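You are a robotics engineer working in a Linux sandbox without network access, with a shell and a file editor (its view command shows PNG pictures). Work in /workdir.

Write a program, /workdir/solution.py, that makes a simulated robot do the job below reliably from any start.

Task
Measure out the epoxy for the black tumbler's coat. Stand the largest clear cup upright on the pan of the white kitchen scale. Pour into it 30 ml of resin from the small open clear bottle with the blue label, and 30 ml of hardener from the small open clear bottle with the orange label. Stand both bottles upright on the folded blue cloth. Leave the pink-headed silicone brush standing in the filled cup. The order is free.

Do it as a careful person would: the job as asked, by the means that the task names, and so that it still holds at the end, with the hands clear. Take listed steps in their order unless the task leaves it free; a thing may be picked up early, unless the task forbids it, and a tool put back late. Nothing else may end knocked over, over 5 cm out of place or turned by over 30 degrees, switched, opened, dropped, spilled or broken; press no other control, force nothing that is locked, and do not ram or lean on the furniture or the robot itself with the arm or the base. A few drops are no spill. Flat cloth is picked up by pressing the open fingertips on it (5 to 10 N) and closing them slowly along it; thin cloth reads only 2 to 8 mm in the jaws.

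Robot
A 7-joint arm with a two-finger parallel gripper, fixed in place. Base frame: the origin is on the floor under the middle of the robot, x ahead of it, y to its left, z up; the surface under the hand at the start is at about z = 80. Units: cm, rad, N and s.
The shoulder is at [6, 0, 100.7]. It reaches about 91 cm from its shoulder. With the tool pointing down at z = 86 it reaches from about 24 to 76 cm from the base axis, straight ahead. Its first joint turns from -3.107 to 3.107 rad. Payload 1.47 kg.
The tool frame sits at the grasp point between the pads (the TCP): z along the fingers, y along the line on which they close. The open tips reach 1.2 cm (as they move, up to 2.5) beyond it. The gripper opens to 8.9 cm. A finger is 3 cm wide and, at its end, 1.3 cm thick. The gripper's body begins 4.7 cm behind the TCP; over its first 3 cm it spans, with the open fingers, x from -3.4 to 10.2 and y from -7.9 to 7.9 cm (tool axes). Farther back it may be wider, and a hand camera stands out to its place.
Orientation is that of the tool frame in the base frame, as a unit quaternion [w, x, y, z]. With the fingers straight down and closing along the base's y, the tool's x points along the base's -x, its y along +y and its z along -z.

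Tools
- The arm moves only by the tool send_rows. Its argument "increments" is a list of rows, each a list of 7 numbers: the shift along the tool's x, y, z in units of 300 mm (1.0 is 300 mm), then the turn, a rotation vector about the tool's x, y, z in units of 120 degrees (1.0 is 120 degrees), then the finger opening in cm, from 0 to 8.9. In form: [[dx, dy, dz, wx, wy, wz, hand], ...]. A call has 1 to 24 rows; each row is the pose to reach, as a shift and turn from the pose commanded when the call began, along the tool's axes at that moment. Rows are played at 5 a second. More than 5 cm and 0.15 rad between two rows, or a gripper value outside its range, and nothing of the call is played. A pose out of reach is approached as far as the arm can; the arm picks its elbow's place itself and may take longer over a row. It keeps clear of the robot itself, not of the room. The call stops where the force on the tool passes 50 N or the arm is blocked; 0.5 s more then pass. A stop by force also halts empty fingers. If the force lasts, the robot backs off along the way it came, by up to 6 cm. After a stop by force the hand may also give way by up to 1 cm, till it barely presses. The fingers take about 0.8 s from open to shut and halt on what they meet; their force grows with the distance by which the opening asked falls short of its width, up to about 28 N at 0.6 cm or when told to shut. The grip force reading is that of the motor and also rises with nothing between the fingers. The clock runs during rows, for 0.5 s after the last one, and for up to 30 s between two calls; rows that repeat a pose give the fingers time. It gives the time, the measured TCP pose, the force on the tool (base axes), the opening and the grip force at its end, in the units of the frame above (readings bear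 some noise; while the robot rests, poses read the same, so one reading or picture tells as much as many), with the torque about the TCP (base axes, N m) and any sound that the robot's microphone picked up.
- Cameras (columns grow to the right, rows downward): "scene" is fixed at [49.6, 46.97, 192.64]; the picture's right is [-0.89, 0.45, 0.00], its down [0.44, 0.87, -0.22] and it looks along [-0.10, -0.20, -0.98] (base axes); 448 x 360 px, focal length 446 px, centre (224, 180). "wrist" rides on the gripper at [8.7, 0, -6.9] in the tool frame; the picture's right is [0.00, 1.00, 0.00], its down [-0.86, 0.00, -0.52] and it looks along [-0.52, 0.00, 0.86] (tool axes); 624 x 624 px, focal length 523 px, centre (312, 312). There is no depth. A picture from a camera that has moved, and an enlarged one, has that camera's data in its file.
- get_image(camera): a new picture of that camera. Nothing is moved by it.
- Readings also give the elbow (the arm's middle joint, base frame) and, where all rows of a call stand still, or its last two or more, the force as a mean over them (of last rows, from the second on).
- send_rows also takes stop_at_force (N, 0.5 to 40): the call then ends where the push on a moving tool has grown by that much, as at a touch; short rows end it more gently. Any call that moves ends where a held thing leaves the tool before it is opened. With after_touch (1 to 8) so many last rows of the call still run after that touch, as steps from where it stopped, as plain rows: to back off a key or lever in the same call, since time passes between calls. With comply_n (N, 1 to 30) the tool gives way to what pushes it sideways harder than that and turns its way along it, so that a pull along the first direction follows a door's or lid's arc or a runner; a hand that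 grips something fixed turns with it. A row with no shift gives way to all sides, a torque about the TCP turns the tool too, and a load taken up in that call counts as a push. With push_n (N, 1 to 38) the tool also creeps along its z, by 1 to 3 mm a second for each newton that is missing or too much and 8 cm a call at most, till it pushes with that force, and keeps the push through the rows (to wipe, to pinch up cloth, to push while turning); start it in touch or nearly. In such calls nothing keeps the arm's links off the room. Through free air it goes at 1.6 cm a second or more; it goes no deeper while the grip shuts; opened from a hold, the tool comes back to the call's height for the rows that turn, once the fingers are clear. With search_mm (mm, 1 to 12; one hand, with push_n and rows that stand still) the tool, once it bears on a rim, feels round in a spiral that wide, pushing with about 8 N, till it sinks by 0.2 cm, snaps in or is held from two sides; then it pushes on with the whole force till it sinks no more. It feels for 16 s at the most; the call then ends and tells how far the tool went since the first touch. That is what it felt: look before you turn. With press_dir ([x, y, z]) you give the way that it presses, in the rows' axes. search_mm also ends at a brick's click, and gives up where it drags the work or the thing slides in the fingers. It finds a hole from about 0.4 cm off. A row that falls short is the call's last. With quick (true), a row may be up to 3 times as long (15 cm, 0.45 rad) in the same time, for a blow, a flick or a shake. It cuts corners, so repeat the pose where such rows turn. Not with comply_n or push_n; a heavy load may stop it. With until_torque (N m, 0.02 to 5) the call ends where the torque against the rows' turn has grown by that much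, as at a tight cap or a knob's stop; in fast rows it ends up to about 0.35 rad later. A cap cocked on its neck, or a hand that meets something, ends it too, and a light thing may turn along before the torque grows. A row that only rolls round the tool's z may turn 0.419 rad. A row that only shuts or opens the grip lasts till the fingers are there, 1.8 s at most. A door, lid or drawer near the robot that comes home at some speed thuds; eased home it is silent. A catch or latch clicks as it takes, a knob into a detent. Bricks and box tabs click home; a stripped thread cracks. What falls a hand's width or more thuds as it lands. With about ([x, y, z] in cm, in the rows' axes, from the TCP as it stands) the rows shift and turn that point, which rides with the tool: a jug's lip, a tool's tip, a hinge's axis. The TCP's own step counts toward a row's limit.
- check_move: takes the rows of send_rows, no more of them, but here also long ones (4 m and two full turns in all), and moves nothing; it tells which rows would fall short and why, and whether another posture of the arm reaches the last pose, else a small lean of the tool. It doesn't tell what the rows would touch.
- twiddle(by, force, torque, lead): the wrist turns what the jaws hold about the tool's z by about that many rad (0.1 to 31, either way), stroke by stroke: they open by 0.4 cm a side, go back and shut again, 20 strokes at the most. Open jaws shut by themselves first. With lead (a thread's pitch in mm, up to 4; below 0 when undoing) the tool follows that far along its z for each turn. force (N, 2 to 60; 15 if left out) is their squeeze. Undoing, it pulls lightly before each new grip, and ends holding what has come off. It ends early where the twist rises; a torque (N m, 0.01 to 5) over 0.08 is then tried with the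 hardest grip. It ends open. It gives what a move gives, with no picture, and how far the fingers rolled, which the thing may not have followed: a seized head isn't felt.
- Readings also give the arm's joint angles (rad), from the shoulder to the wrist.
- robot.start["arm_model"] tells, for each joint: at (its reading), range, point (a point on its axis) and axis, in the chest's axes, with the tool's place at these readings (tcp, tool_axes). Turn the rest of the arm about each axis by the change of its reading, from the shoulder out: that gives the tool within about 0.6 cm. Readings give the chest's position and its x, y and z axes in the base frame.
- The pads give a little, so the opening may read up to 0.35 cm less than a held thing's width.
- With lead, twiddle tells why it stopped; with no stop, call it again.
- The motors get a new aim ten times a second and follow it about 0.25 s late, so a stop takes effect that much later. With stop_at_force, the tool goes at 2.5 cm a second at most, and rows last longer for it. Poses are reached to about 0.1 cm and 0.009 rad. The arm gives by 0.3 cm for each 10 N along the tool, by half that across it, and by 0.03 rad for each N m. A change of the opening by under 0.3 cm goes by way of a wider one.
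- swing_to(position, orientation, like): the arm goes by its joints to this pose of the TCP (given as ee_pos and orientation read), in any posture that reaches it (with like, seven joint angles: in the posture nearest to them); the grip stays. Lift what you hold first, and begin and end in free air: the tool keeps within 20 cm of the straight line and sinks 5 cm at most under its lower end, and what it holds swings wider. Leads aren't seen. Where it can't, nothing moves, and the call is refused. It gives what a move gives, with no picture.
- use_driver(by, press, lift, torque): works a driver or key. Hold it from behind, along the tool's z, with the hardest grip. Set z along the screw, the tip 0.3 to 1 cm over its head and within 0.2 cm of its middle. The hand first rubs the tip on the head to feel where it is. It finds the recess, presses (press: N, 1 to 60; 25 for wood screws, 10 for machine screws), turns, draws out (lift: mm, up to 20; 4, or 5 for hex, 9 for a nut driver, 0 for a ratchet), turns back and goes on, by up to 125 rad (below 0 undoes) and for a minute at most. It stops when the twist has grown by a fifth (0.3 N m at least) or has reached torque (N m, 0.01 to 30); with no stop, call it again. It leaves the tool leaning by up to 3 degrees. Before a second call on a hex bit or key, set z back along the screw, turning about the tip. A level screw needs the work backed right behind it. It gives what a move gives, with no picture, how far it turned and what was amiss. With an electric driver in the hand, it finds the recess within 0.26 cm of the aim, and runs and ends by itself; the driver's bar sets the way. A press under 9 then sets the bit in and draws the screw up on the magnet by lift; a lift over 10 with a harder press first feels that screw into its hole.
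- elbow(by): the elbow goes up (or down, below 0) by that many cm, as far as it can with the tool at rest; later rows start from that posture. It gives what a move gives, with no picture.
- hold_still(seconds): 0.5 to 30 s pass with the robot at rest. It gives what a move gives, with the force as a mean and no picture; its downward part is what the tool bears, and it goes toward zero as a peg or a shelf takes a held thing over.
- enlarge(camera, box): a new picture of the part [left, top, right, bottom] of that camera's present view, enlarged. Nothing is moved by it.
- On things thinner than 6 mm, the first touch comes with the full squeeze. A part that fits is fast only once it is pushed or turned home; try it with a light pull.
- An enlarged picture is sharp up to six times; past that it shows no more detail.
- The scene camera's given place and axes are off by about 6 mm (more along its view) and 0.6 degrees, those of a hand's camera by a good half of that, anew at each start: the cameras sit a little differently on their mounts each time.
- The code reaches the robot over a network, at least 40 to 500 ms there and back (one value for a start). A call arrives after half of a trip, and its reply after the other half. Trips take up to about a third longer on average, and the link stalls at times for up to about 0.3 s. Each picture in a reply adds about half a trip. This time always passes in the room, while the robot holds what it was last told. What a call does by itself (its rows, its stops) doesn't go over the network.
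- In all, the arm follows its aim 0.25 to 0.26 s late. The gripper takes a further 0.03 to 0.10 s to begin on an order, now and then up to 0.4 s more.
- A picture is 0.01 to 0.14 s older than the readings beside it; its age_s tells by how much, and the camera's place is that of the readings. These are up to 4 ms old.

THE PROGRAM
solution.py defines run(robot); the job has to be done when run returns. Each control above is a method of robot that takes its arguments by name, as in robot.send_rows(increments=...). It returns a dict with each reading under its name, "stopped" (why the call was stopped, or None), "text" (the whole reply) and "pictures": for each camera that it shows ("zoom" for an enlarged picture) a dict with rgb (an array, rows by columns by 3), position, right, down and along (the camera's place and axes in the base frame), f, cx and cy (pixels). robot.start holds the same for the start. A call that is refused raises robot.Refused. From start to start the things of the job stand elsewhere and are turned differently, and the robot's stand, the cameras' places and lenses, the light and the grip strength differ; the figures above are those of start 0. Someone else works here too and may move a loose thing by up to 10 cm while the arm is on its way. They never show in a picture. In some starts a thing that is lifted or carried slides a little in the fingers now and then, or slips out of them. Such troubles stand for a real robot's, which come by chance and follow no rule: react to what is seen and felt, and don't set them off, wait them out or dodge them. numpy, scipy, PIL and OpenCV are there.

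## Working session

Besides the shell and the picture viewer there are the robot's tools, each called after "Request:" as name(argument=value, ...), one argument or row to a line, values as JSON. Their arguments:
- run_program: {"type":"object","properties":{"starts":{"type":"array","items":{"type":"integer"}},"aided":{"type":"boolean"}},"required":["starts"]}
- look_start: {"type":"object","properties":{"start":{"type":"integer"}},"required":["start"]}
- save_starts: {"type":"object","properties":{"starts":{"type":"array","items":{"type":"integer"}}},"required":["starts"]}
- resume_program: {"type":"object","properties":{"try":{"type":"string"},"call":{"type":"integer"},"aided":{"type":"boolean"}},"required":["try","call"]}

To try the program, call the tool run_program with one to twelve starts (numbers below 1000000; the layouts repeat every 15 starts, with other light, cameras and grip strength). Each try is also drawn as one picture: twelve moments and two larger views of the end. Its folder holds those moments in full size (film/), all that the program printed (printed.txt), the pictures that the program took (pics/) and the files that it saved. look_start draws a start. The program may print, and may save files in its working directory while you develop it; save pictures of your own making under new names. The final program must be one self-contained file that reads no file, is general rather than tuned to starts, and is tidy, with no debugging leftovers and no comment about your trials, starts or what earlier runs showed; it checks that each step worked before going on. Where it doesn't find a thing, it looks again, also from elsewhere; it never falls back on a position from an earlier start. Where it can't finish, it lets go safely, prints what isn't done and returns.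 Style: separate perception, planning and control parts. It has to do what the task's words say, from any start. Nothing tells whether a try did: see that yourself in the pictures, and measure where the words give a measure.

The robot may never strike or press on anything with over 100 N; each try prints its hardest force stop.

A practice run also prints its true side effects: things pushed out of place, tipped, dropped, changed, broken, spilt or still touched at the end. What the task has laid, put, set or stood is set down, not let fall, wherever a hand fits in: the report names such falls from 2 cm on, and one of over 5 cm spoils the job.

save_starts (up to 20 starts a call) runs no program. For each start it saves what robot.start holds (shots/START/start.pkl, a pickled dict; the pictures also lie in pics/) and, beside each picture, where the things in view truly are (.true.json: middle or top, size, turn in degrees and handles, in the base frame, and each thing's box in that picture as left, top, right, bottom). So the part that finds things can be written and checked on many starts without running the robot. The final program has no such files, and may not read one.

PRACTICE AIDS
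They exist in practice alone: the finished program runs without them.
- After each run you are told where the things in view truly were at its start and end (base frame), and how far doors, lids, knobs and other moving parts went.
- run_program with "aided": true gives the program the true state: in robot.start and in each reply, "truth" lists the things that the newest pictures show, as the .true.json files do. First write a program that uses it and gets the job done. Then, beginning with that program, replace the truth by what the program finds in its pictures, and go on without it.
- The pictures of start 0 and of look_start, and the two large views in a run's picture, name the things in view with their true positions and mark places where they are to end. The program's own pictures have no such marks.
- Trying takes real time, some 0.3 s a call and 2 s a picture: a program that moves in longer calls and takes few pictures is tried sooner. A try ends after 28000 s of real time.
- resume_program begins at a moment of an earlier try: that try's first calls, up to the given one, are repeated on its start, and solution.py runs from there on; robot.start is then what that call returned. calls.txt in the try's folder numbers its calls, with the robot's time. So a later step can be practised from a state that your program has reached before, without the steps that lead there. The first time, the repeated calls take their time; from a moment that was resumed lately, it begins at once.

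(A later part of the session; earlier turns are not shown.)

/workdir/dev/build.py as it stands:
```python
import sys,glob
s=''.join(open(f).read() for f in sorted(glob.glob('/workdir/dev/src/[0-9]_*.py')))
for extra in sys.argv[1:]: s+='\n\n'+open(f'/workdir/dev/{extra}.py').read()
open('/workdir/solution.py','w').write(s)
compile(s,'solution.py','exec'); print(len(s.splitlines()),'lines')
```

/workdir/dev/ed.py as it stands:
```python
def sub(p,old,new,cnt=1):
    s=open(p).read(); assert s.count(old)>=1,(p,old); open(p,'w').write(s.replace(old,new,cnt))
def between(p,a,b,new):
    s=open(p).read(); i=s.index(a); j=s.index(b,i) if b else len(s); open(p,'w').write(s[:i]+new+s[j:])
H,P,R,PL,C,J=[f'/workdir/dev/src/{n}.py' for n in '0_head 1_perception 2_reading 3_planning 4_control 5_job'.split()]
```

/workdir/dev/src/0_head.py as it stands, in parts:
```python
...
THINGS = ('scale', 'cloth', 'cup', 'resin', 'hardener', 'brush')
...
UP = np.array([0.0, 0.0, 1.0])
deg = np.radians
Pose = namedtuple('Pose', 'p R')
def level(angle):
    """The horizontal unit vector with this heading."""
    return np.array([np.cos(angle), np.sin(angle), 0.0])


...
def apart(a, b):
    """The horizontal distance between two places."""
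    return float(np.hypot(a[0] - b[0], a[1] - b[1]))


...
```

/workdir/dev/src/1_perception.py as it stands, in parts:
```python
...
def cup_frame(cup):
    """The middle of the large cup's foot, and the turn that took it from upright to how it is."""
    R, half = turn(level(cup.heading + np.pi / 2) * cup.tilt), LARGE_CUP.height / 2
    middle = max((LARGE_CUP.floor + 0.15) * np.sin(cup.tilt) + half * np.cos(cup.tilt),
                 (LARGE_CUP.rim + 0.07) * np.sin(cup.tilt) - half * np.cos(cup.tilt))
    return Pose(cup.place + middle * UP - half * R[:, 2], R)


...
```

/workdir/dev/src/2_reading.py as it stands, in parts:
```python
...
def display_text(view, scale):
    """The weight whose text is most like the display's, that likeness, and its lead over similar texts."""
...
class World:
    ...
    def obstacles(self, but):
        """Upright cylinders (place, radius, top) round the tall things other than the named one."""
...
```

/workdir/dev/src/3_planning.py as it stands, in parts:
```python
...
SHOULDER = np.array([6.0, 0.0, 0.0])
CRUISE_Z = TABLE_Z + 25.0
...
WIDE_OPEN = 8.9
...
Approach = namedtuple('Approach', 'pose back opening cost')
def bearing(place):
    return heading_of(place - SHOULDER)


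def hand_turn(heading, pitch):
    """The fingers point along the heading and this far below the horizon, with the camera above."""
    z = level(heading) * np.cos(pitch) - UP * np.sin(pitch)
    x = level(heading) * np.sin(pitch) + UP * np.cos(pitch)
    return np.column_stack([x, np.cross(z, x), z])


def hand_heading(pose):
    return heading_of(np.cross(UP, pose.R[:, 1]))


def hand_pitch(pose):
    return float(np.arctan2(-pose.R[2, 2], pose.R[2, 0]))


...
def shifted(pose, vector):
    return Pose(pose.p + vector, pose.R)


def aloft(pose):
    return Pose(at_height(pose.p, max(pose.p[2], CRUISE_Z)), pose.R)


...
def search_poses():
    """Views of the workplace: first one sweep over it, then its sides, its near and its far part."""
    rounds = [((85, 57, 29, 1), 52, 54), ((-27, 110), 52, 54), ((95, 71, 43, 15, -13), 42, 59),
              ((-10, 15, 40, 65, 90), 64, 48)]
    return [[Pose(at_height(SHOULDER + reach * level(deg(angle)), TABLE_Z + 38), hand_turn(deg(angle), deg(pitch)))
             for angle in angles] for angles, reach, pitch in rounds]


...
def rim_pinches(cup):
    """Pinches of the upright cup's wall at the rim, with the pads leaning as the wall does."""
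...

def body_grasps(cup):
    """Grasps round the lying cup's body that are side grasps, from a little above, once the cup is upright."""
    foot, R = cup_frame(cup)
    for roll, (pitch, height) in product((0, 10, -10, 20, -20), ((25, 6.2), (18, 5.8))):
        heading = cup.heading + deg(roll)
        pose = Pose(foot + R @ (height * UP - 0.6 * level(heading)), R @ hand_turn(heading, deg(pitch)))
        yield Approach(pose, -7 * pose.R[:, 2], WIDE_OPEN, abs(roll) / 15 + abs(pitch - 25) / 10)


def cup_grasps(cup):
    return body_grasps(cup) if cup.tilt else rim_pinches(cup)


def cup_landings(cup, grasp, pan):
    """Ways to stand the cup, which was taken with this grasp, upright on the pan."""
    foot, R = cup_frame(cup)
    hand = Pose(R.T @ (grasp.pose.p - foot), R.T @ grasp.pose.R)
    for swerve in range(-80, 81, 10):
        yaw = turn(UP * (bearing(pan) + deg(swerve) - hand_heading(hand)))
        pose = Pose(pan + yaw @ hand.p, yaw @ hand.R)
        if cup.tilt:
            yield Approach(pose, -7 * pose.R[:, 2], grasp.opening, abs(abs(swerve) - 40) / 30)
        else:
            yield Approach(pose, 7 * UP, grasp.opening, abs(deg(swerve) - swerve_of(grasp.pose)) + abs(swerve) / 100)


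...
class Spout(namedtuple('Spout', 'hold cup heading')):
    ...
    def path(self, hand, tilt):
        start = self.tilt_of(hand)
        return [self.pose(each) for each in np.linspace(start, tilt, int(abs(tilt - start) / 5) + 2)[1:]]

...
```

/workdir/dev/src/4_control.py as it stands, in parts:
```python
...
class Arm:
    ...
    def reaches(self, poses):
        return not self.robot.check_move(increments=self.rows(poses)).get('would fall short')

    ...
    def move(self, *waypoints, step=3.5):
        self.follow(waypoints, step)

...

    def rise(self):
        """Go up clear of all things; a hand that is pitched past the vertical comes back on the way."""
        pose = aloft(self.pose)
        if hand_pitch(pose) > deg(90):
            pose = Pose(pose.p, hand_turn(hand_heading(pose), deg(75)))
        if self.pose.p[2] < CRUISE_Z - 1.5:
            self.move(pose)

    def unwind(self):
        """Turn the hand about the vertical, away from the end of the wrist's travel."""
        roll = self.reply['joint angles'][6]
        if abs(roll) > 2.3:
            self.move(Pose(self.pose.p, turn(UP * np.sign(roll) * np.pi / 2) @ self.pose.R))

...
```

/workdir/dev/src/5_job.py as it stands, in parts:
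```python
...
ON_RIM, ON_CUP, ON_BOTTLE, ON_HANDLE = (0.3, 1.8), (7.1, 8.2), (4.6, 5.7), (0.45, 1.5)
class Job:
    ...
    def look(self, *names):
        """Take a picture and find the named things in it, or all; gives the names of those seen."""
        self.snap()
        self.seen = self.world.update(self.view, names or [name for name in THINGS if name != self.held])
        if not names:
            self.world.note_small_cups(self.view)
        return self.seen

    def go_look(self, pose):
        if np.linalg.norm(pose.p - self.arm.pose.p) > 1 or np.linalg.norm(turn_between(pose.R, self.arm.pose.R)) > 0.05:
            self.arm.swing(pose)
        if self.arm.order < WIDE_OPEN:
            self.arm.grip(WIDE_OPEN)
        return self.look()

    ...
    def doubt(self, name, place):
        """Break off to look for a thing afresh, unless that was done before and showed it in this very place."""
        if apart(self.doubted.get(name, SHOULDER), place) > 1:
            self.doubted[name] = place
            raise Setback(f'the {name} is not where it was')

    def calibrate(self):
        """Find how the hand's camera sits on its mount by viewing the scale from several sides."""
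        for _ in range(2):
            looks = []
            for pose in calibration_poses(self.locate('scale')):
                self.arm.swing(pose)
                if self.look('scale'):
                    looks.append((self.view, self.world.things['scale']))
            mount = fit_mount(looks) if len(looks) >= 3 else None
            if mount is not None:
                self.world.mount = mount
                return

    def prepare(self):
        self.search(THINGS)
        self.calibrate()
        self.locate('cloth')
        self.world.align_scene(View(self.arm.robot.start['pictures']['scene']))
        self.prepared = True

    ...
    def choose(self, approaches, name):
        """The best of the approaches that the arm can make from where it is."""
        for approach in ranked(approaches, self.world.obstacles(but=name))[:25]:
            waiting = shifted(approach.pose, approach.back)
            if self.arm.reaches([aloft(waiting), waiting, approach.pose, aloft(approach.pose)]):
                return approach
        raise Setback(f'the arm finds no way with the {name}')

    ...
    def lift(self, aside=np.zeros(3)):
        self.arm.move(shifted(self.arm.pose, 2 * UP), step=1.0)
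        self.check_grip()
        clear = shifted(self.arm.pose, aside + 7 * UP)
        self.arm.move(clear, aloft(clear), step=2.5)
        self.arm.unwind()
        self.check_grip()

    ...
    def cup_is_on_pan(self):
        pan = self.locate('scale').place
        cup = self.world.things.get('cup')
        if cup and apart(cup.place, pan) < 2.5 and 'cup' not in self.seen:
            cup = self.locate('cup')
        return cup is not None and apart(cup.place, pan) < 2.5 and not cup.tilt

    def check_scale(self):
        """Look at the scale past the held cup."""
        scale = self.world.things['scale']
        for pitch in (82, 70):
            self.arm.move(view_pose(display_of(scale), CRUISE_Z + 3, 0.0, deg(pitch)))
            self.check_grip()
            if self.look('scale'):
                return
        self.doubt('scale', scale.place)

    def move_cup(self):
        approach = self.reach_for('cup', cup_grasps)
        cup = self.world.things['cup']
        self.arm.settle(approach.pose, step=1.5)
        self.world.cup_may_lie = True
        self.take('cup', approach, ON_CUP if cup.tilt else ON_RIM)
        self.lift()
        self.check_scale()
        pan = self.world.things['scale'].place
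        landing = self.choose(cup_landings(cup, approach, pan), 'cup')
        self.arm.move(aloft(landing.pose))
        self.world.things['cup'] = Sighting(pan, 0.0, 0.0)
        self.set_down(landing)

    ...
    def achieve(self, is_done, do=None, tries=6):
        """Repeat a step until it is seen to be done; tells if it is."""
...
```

View /workdir/view/l77.png

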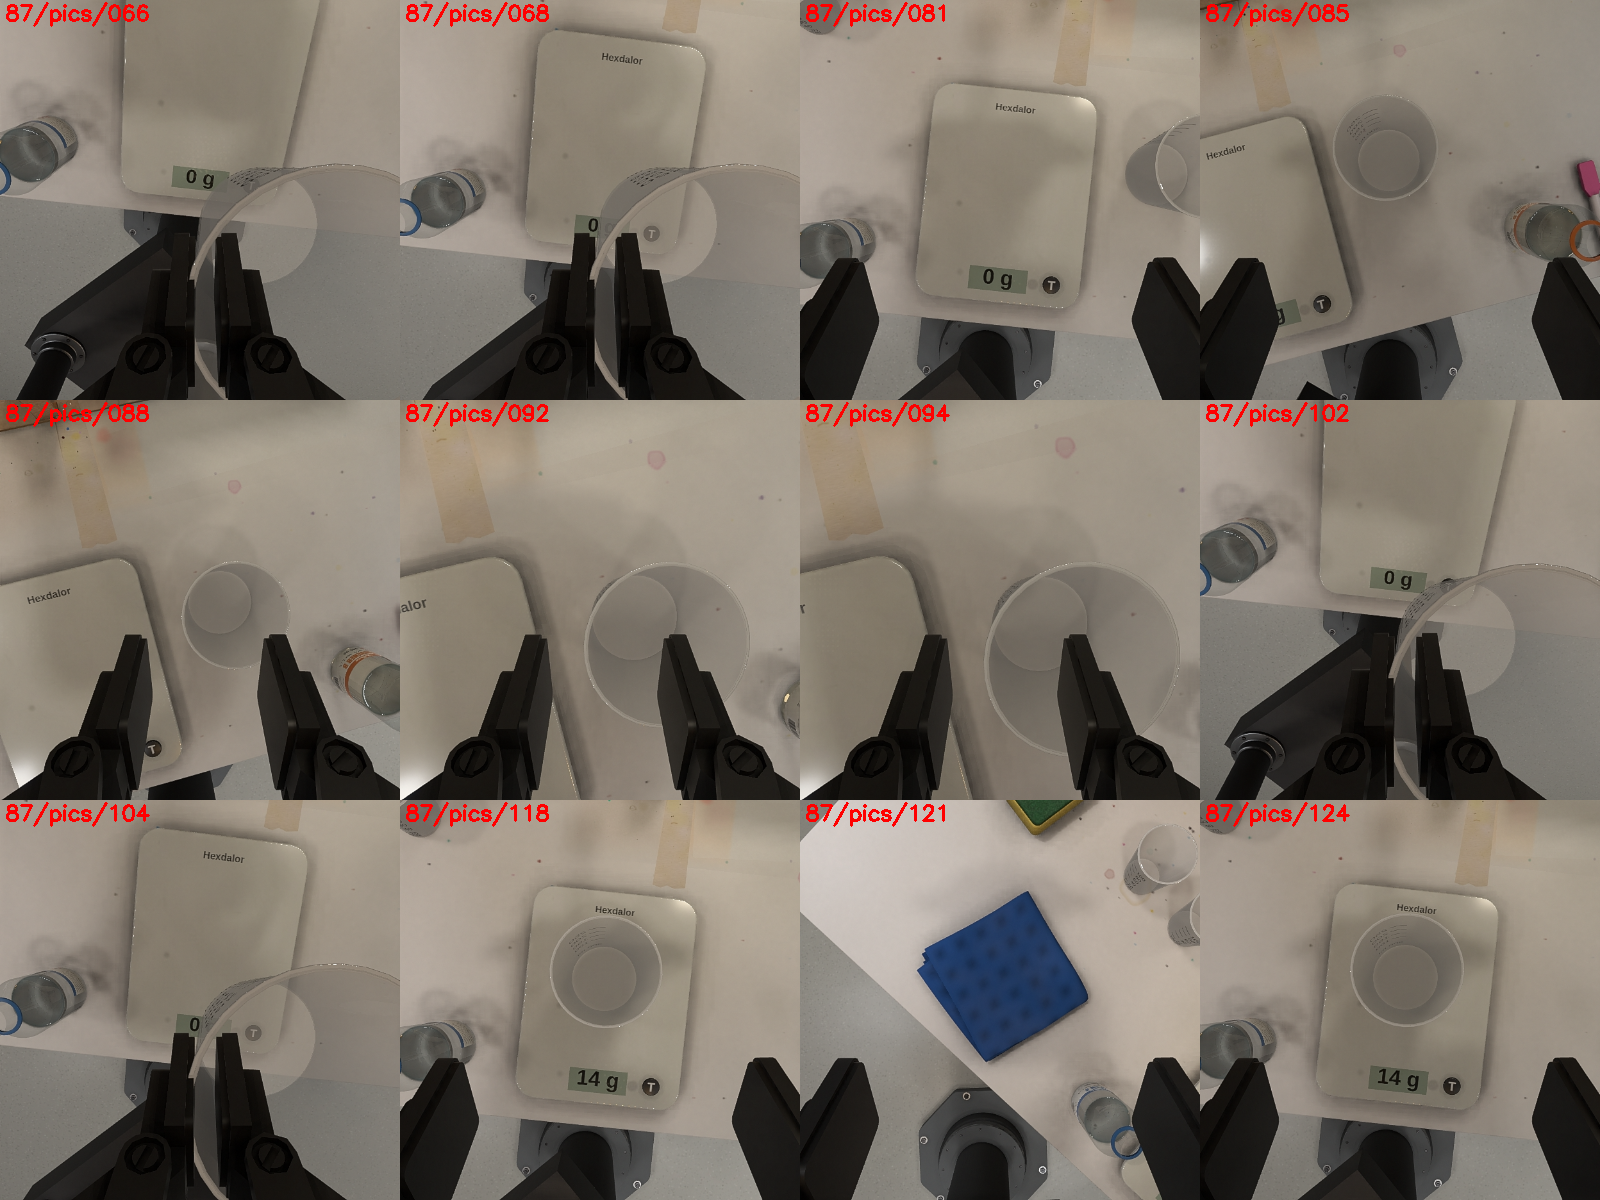

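```bash
cd /workdir; cat > /tmp/e.py <<'EOF'
import sys; sys.path.insert(0,'/workdir/dev')
from ed import *
sub(J,"for pitch in (82, 70):","for pitch in (82, 92):")
sub(J,"""            if self.look('scale'):
                return
        self.doubt('scale'""","""            if self.look('scale') or display_text(self.view, scale)[1] > 0.6:
                return
        self.doubt('scale'""")
between(C,"    def rise(self):","    def unwind(",'''    def above(self, pose):
        """A pose clear of all things: straight over this one or, where that is out of reach, nearer to the arm."""
        for inward in (0, 3, 6, 9):
            high = shifted(aloft(pose), -inward * level(bearing(pose.p)))
            if apart(high.p, SHOULDER) < 60 or self.reaches([high]):
                break
        return high

    def rise(self):
        """Go up clear of all things; a hand that is pitched past the vertical comes back on the way."""
        pose = self.pose
        if pose.p[2] < CRUISE_Z - 1.5:
            past = hand_pitch(pose) > deg(90)
            self.move(self.above(Pose(pose.p, hand_turn(hand_heading(pose), deg(75))) if past else pose))

''')
sub(J,"self.arm.move(clear, aloft(clear), step=2.5)","self.arm.move(clear, self.arm.above(clear), step=2.5)")
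sub(J,"""        if cup and apart(cup.place, pan) < 2.5 and""","""        if cup and apart(cup.place, pan) < 3.5 and""")
sub(J,"apart(cup.place, pan) < 2.5 and not cup.tilt","apart(cup.place, pan) < 3.5 and not cup.tilt")
between(PL,"def body_grasps(cup):","def cup_landings(",'''def body_grasps(cup):
    """Grasps round the cup's body that come from the side and a little from above, once the cup is upright."""
    foot, R = cup_frame(cup)
    for roll, (pitch, height) in product((0, 10, -10, 20, -20), ((25, 6.2), (18, 5.8))):
        heading = (cup.heading if cup.tilt else bearing(cup.place)) + deg(roll)
        pose = Pose(foot + R @ (height * UP - 0.6 * level(heading)), R @ hand_turn(heading, deg(pitch)))
        yield Approach(pose, -7 * pose.R[:, 2], WIDE_OPEN, 8 + abs(roll) / 15 + abs(pitch - 25) / 10)


def cup_grasps(cup):
    """A lying cup is taken by its body; so is one that stands too far off for a pinch."""
    return [*([] if cup.tilt else rim_pinches(cup)), *body_grasps(cup)]


''')
sub(PL,"        if cup.tilt:\n","        if grasp.opening == WIDE_OPEN:\n")
sub(J,"ON_CUP if cup.tilt else ON_RIM","ON_CUP if approach.opening == WIDE_OPEN else ON_RIM")
sub(J,"self.world.obstacles(but=name))[:25]:","self.world.obstacles(but=name)):")
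EOF
python3 /tmp/e.py; grep -n "def ranked" -A8 dev/src/3_planning.py
```

```text
110:def ranked(approaches, obstacles):
111-    """The approaches with the best first: room round the hand counts most, then ease."""
112-    def cost(approach):
113-        points = hand_points(approach.opening) @ approach.pose.R.T + approach.pose.p
114-        gap = room(np.vstack([points + approach.back * share for share in (0, 0.33, 0.67, 1)]), obstacles)
115-        return approach.cost + max(0.0, 3.0 - gap) ** 2
116-    return sorted(approaches, key=cost)
117-
118-
```

```bash
cd /workdir; cat > dev/exp4.py <<'EOF'
rim_pinches=lambda cup: []
def _run(robot):
    job=Job(robot); job.prepare()
    print('result',job.achieve(job.cup_is_on_pan,job.move_cup,tries=4))
EOF
python3 dev/build.py log exp4; grep -n "" runs/029_start78/calls.txt | sed -n 38,52p; grep -n "" runs/029_start80/calls.txt | sed -n 55,64p;
```

```text
1555 lines
38:38 69.3 s send_rows
39:39 69.4 s get_image
40:40 71.1 s send_rows
41:41 72.5 s send_rows
42:42 72.7 s check_move
43:43 72.8 s check_move
44:44 72.9 s check_move
45:45 73.0 s check_move
46:46 73.1 s check_move
47:47 73.3 s check_move
48:48 73.4 s check_move
49:49 73.5 s check_move
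50:50 73.6 s check_move
51:51 73.8 s check_move
52:52 73.9 s check_move
55:55 113.1 s check_move
56:56 113.2 s check_move
57:57 116.2 s send_rows
58:58 117.7 s send_rows
59:59 119.5 s send_rows
60:60 120.9 s send_rows
61:61 124.3 s send_rows
62:62 125.8 s elbow
63:63 127.5 s send_rows
64:64 127.6 s get_image
```

Request:
run_program(
  starts=[79,83],
  aided=true,
)

```text
start 79: the program ran to its end; ended at 101 s after 62 calls; force stops 0; side effects: none; picture: runs/031_start79/film.png
truly, at the start (base frame, cm): large mixing cup middle [80.3, 16.7, 84.5], turned 25.0 degrees; kitchen scale pan top [46.5, 39.5, 81.8], turned -45.0 degrees; fast resin bottle middle [30.5, 47.9, 86.9], turned 94.0 degrees; folded cleaning cloth middle [18.1, 61.5, 81.0], turned 142.0 degrees; fast hardener bottle middle [58.6, 25.8, 86.9], turned -71.0 degrees; silicone brush middle [64.1, 6.2, 80.5], turned -45.0 degrees; big cup top [80.3, 16.7, 80.4], turned 25.0 degrees
truly, at the end (base frame, cm): large mixing cup middle [46.7, 39.6, 86.3], turned 97.0 degrees; kitchen scale pan top [46.5, 39.5, 81.8], turned -45.0 degrees; fast resin bottle middle [30.5, 47.9, 86.9], turned 94.0 degrees; folded cleaning cloth middle [18.1, 61.5, 81.0], turned 142.0 degrees; fast hardener bottle middle [58.6, 25.8, 86.9], turned -71.0 degrees; silicone brush middle [64.1, 6.2, 80.5], turned -45.0 degrees; big cup top [46.7, 39.6, 82.2], turned 97.0 degrees; kitchen scale tare button middle [43.1, 28.2, 81.9], slid to -0.0 (shut 0.0, open 0.2); kitchen scale middle [45.2, 38.2, 80.9], turned -45.0 degrees; mixing cup middle [42.0, 66.1, 83.3], turned -48.0 degrees
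truly, parts that move: turner switch turns from -12 (shut) to 12 (open) degrees: -12 at the start, -12 to -12 on the way, -12 at the end; kitchen scale tare button slides from 0 (shut) to 2 (open) mm: -0 at the start, -0 to -0 on the way, -0 at the end; drive socket turns from 0 (shut) to 360 (open) degrees: 0 at the start, 0 to 0 on the way, 0 at the end
result True

start 83: the program ran to its end; ended at 124 s after 71 calls; force stops 0; side effects: none; picture: runs/031_start83/film.png
truly, at the start (base frame, cm): large mixing cup middle [75.8, 17.7, 84.5], turned 151.0 degrees; kitchen scale pan top [46.5, 39.5, 81.8], turned -45.0 degrees; fast resin bottle middle [40.6, 54.8, 86.9], turned 115.0 degrees; folded cleaning cloth middle [20.6, 59.3, 81.0], turned 115.0 degrees; fast hardener bottle middle [48.8, 20.0, 86.9], turned -36.0 degrees; silicone brush middle [64.1, 6.2, 80.5], turned -45.0 degrees; big cup top [75.8, 17.7, 80.4], turned 151.0 degrees
truly, at the end (base frame, cm): large mixing cup middle [46.9, 39.6, 86.3], turned 122.0 degrees; kitchen scale pan top [46.5, 39.5, 81.8], turned -45.0 degrees; fast resin bottle middle [40.6, 54.8, 86.9], turned 115.0 degrees; folded cleaning cloth middle [20.6, 59.3, 81.0], turned 115.0 degrees; fast hardener bottle middle [48.8, 20.0, 86.9], turned -36.0 degrees; silicone brush middle [64.1, 6.2, 80.5], turned -45.0 degrees; big cup top [46.9, 39.6, 82.2], turned 122.0 degrees; kitchen scale tare button middle [43.1, 28.2, 81.9], slid to -0.0 (shut 0.0, open 0.2); kitchen scale middle [45.2, 38.2, 80.9], turned -45.0 degrees; mixing cup middle [42.0, 66.1, 83.3], turned -48.0 degrees
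truly, parts that move: kitchen scale tare button slides from 0 (shut) to 2 (open) mm: -0 at the start, -0 to -0 on the way, -0 at the end; turner switch turns from -12 (shut) to 12 (open) degrees: -12 at the start, -12 to -12 on the way, -12 at the end; drive socket turns from 0 (shut) to 360 (open) degrees: 0 at the start, 0 to 0 on the way, 0 at the end
Setback: the cup has been moved
result True
```

```bash
cd /workdir; grep -E "TRUE large|drift|saw.*cup|choose" runs/031_start83/log.txt | cut -c1-150 | head -24; grep -v check_move runs/029_start78/calls.txt | sed -n 42,48p;  cat > dev/exp5.py <<'EOF'
def _run(robot):
    job=Job(robot); job.arm.order=job.arm.opening; job.arm.rise(); job.world.lost=set(THINGS)
    for p in search_poses()[0]: job.go_look(p)
    job.calibrate(); job.world.cup_may_lie=True
    print('result',job.achieve(job.cup_is_on_pan,job.move_cup,tries=5))
EOF
python3 dev/build.py log exp5
```

```text
    saw brush [69.19 11.37 80.  ] s=0.18 err=0.50 | hardener [48.57 19.76 80.  ] s=1.00 err=0.33 | scale [46.41 39.35 81.8 ] s=0.93 err=0.18 | cup [75
    saw brush [69.4  11.58 80.  ] s=0.30 err=0.21 | cup [75.76 17.51 80.  ] s=0.93 err=0.20  1.9s
    saw brush [69.58 11.74 80.  ] s=0.29 err=0.06 | cup [75.92 17.7  80.  ] s=0.94 err=0.12  1.0s
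> choose cup
< choose (array([75.43, 17.36, 86.2 ]), 20, 9.33)
> drift cup
    saw cup [75.85 17.65 80.  ] s=0.93 err=0.07 (of ('cup',)) 0.5s
< drift [-0.08 -0.05  0.  ]
    TRUE large mixing cup [75.8 17.7 84.5] -> [72.5 19.7 84.5] 153.0 0
> drift cup
    saw cup [72.57 19.69 80.  ] s=0.71 err=0.20 (of ('cup',)) 0.1s
    saw brush [69.55 11.79 80.  ] s=0.30 err=0.12 | cup [72.39 19.89 80.  ] s=0.89 err=0.14  1.3s
> choose cup
< choose (array([71.91, 19.53, 86.2 ]), 20, 9.33)
> drift cup
    saw cup [72.48 19.74 80.  ] s=0.93 err=0.06 (of ('cup',)) 0.9s
< drift [ 0.09 -0.15  0.  ]
> drift cup
    saw cup [72.44 19.79 80.  ] s=0.93 err=0.07 (of ('cup',)) 0.3s
< drift [ 0.05 -0.11  0.  ]
> drift cup
    saw cup [72.49 19.85 80.  ] s=0.85 err=0.05 (of ('cup',)) 0.2s
< drift [ 0.1  -0.04  0.  ]
    TRUE large mixing cup [72.6 19.9 84.5] -> [72.6 19.9 86.3] 154.0 0
164 91.7 s send_rows
165 93.3 s send_rows
166 94.9 s send_rows
167 98.4 s swing_to
168 99.7 s elbow
169 101.3 s send_rows
170 101.4 s get_image
1556 lines
```

Request:
resume_program(
  try="029_start78",
  call=166,
  aided=true,
)

```text
start 78: the program ran to its end; ended at 186 s after 62 calls; force stops 0; side effects: none; picture: runs/032_start78/film.png
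truly, at the start (base frame, cm): large mixing cup middle [55.4, 24.0, 84.5], turned -67.0 degrees; kitchen scale pan top [46.5, 39.5, 81.8], turned -45.0 degrees; fast resin bottle middle [39.1, 52.4, 86.9], turned 12.0 degrees; folded cleaning cloth middle [18.9, 59.1, 81.0], turned -170.0 degrees; fast hardener bottle middle [60.3, 11.8, 86.9], turned 82.0 degrees; silicone brush middle [64.1, 6.2, 80.5], turned -45.0 degrees; big cup top [55.4, 24.0, 80.4], turned -67.0 degrees
truly, at the end (base frame, cm): large mixing cup middle [46.3, 39.7, 86.3], turned -43.0 degrees; kitchen scale pan top [46.5, 39.5, 81.8], turned -45.0 degrees; fast resin bottle middle [39.1, 52.4, 86.9], turned 12.0 degrees; folded cleaning cloth middle [18.9, 59.1, 81.0], turned -170.0 degrees; fast hardener bottle middle [60.3, 11.8, 86.9], turned 82.0 degrees; silicone brush middle [64.1, 6.2, 80.5], turned -45.0 degrees; big cup top [46.3, 39.7, 82.2], turned -43.0 degrees; kitchen scale tare button middle [43.1, 28.2, 81.9], slid to -0.0 (shut 0.0, open 0.2); kitchen scale middle [45.2, 38.2, 80.9], turned -45.0 degrees; mixing cup middle [42.0, 66.1, 83.3], turned -48.0 degrees
truly, parts that move: kitchen scale tare button slides from 0 (shut) to 2 (open) mm: -0 at the start, -0 to -0 on the way, -0 at the end
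result True
```

Request:
resume_program(
  try="029_start80",
  call=60,
  aided=true,
)

```text
start 80: the program ran to its end; ended at 354 s after 82 calls; force stops 0; side effects: none; picture: runs/033_start80/film.png
truly, at the start (base frame, cm): large mixing cup middle [73.8, -5.3, 84.5], turned 6.0 degrees; kitchen scale pan top [43.0, 28.9, 81.8], turned -45.0 degrees; fast resin bottle middle [27.3, 39.3, 86.9], turned -116.0 degrees; folded cleaning cloth middle [14.0, 50.8, 81.0], turned 45.0 degrees; fast hardener bottle middle [55.2, 8.4, 86.9], turned 54.0 degrees; silicone brush middle [60.6, -4.4, 80.5], turned -45.0 degrees; kitchen scale tare button middle [39.5, 17.6, 81.9], slid to -0.0 (shut 0.0, open 0.2); kitchen scale middle [41.7, 27.6, 80.9], turned -45.0 degrees; turner switch middle [56.2, 56.8, 94.1], turned to -12.0 degrees (shut -12.0, open 12.0); drive socket middle [59.9, 53.3, 89.6], turned to 0.0 degrees (shut 0.0, open 360.0); mixing cup middle [38.5, 55.5, 83.3], turned -48.0 degrees; turner arm middle [71.0, 42.1, 89.6], turned 135.0 degrees
truly, at the end (base frame, cm): large mixing cup middle [43.2, 29.0, 86.3], turned -25.0 degrees; kitchen scale pan top [43.0, 28.9, 81.8], turned -45.0 degrees; fast resin bottle middle [27.3, 39.3, 86.9], turned -116.0 degrees; folded cleaning cloth middle [14.0, 50.8, 81.0], turned 45.0 degrees; fast hardener bottle middle [55.2, 8.4, 86.9], turned 54.0 degrees; silicone brush middle [60.5, -4.2, 80.5], turned -45.0 degrees; big cup top [43.2, 29.0, 82.2], turned -25.0 degrees; kitchen scale tare button middle [39.5, 17.6, 81.9], slid to -0.0 (shut 0.0, open 0.2); kitchen scale middle [41.7, 27.6, 80.9], turned -45.0 degrees; mixing cup middle [38.5, 55.5, 83.3], turned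 -48.0 degrees; turner switch middle [56.2, 56.8, 94.1], turned to -12.0 degrees (shut -12.0, open 12.0); drive socket middle [59.9, 53.3, 89.6], turned to 0.0 degrees (shut 0.0, open 360.0); cup turner middle [64.7, 48.3, 86.9], turned -45.0 degrees; turner arm middle [71.0, 42.1, 89.6], turned 135.0 degrees; mixing cup middle [33.2, 62.2, 83.3], turned -63.0 degrees
truly, parts that move: kitchen scale tare button slides from 0 (shut) to 2 (open) mm: -0 at the start, -0 to -0 on the way, -0 at the end; turner switch turns from -12 (shut) to 12 (open) degrees: -12 at the start, -12 to -12 on the way, -12 at the end; drive socket turns from 0 (shut) to 360 (open) degrees: 0 at the start, 0 to 0 on the way, 0 at the end
Setback: the cup is not where it was
result True
```

```bash
cd /workdir; cat > dev/lint.py <<'EOF'
import ast,re,collections
s=open('/workdir/solution.py').read(); t=ast.parse(s)
for i,l in enumerate(s.splitlines(),1):
    if len(l)>120: print('long',i,len(l))
    if l!=l.rstrip(): print('trail',i)
words=collections.Counter(re.findall(r'[A-Za-z_]\w*',s))
for n in ast.walk(t):
    names=[]
    if isinstance(n,(ast.FunctionDef,ast.ClassDef)): names=[n.name]
    elif isinstance(n,ast.Name) and isinstance(n.ctx,ast.Store): names=[n.id]
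    elif isinstance(n,ast.Attribute) and isinstance(n.ctx,ast.Store): names=[n.attr]
    elif isinstance(n,ast.alias): names=[n.asname or n.name]
    for x in names:
        if words[x]<2: print('unused',x)
for f in ast.walk(t):
    if isinstance(f,ast.FunctionDef):
        loads={n.id for n in ast.walk(f) if isinstance(n,ast.Name) and isinstance(n.ctx,ast.Load)}
        st={n.id for n in ast.walk(f) if isinstance(n,ast.Name) and isinstance(n.ctx,ast.Store)}|{a.arg for a in f.args.args}
        for x in st-loads-{'_','self'}: print('unused local',f.name,x)
print(re.findall(r'(?i).*\b(?:trial|start \d|earlier run|debug|truth)\b.*',s))
EOF
python3 dev/build.py; python3 dev/lint.py; python3 dev/build.py log
```

```text
1484 lines
[]
1549 lines
```

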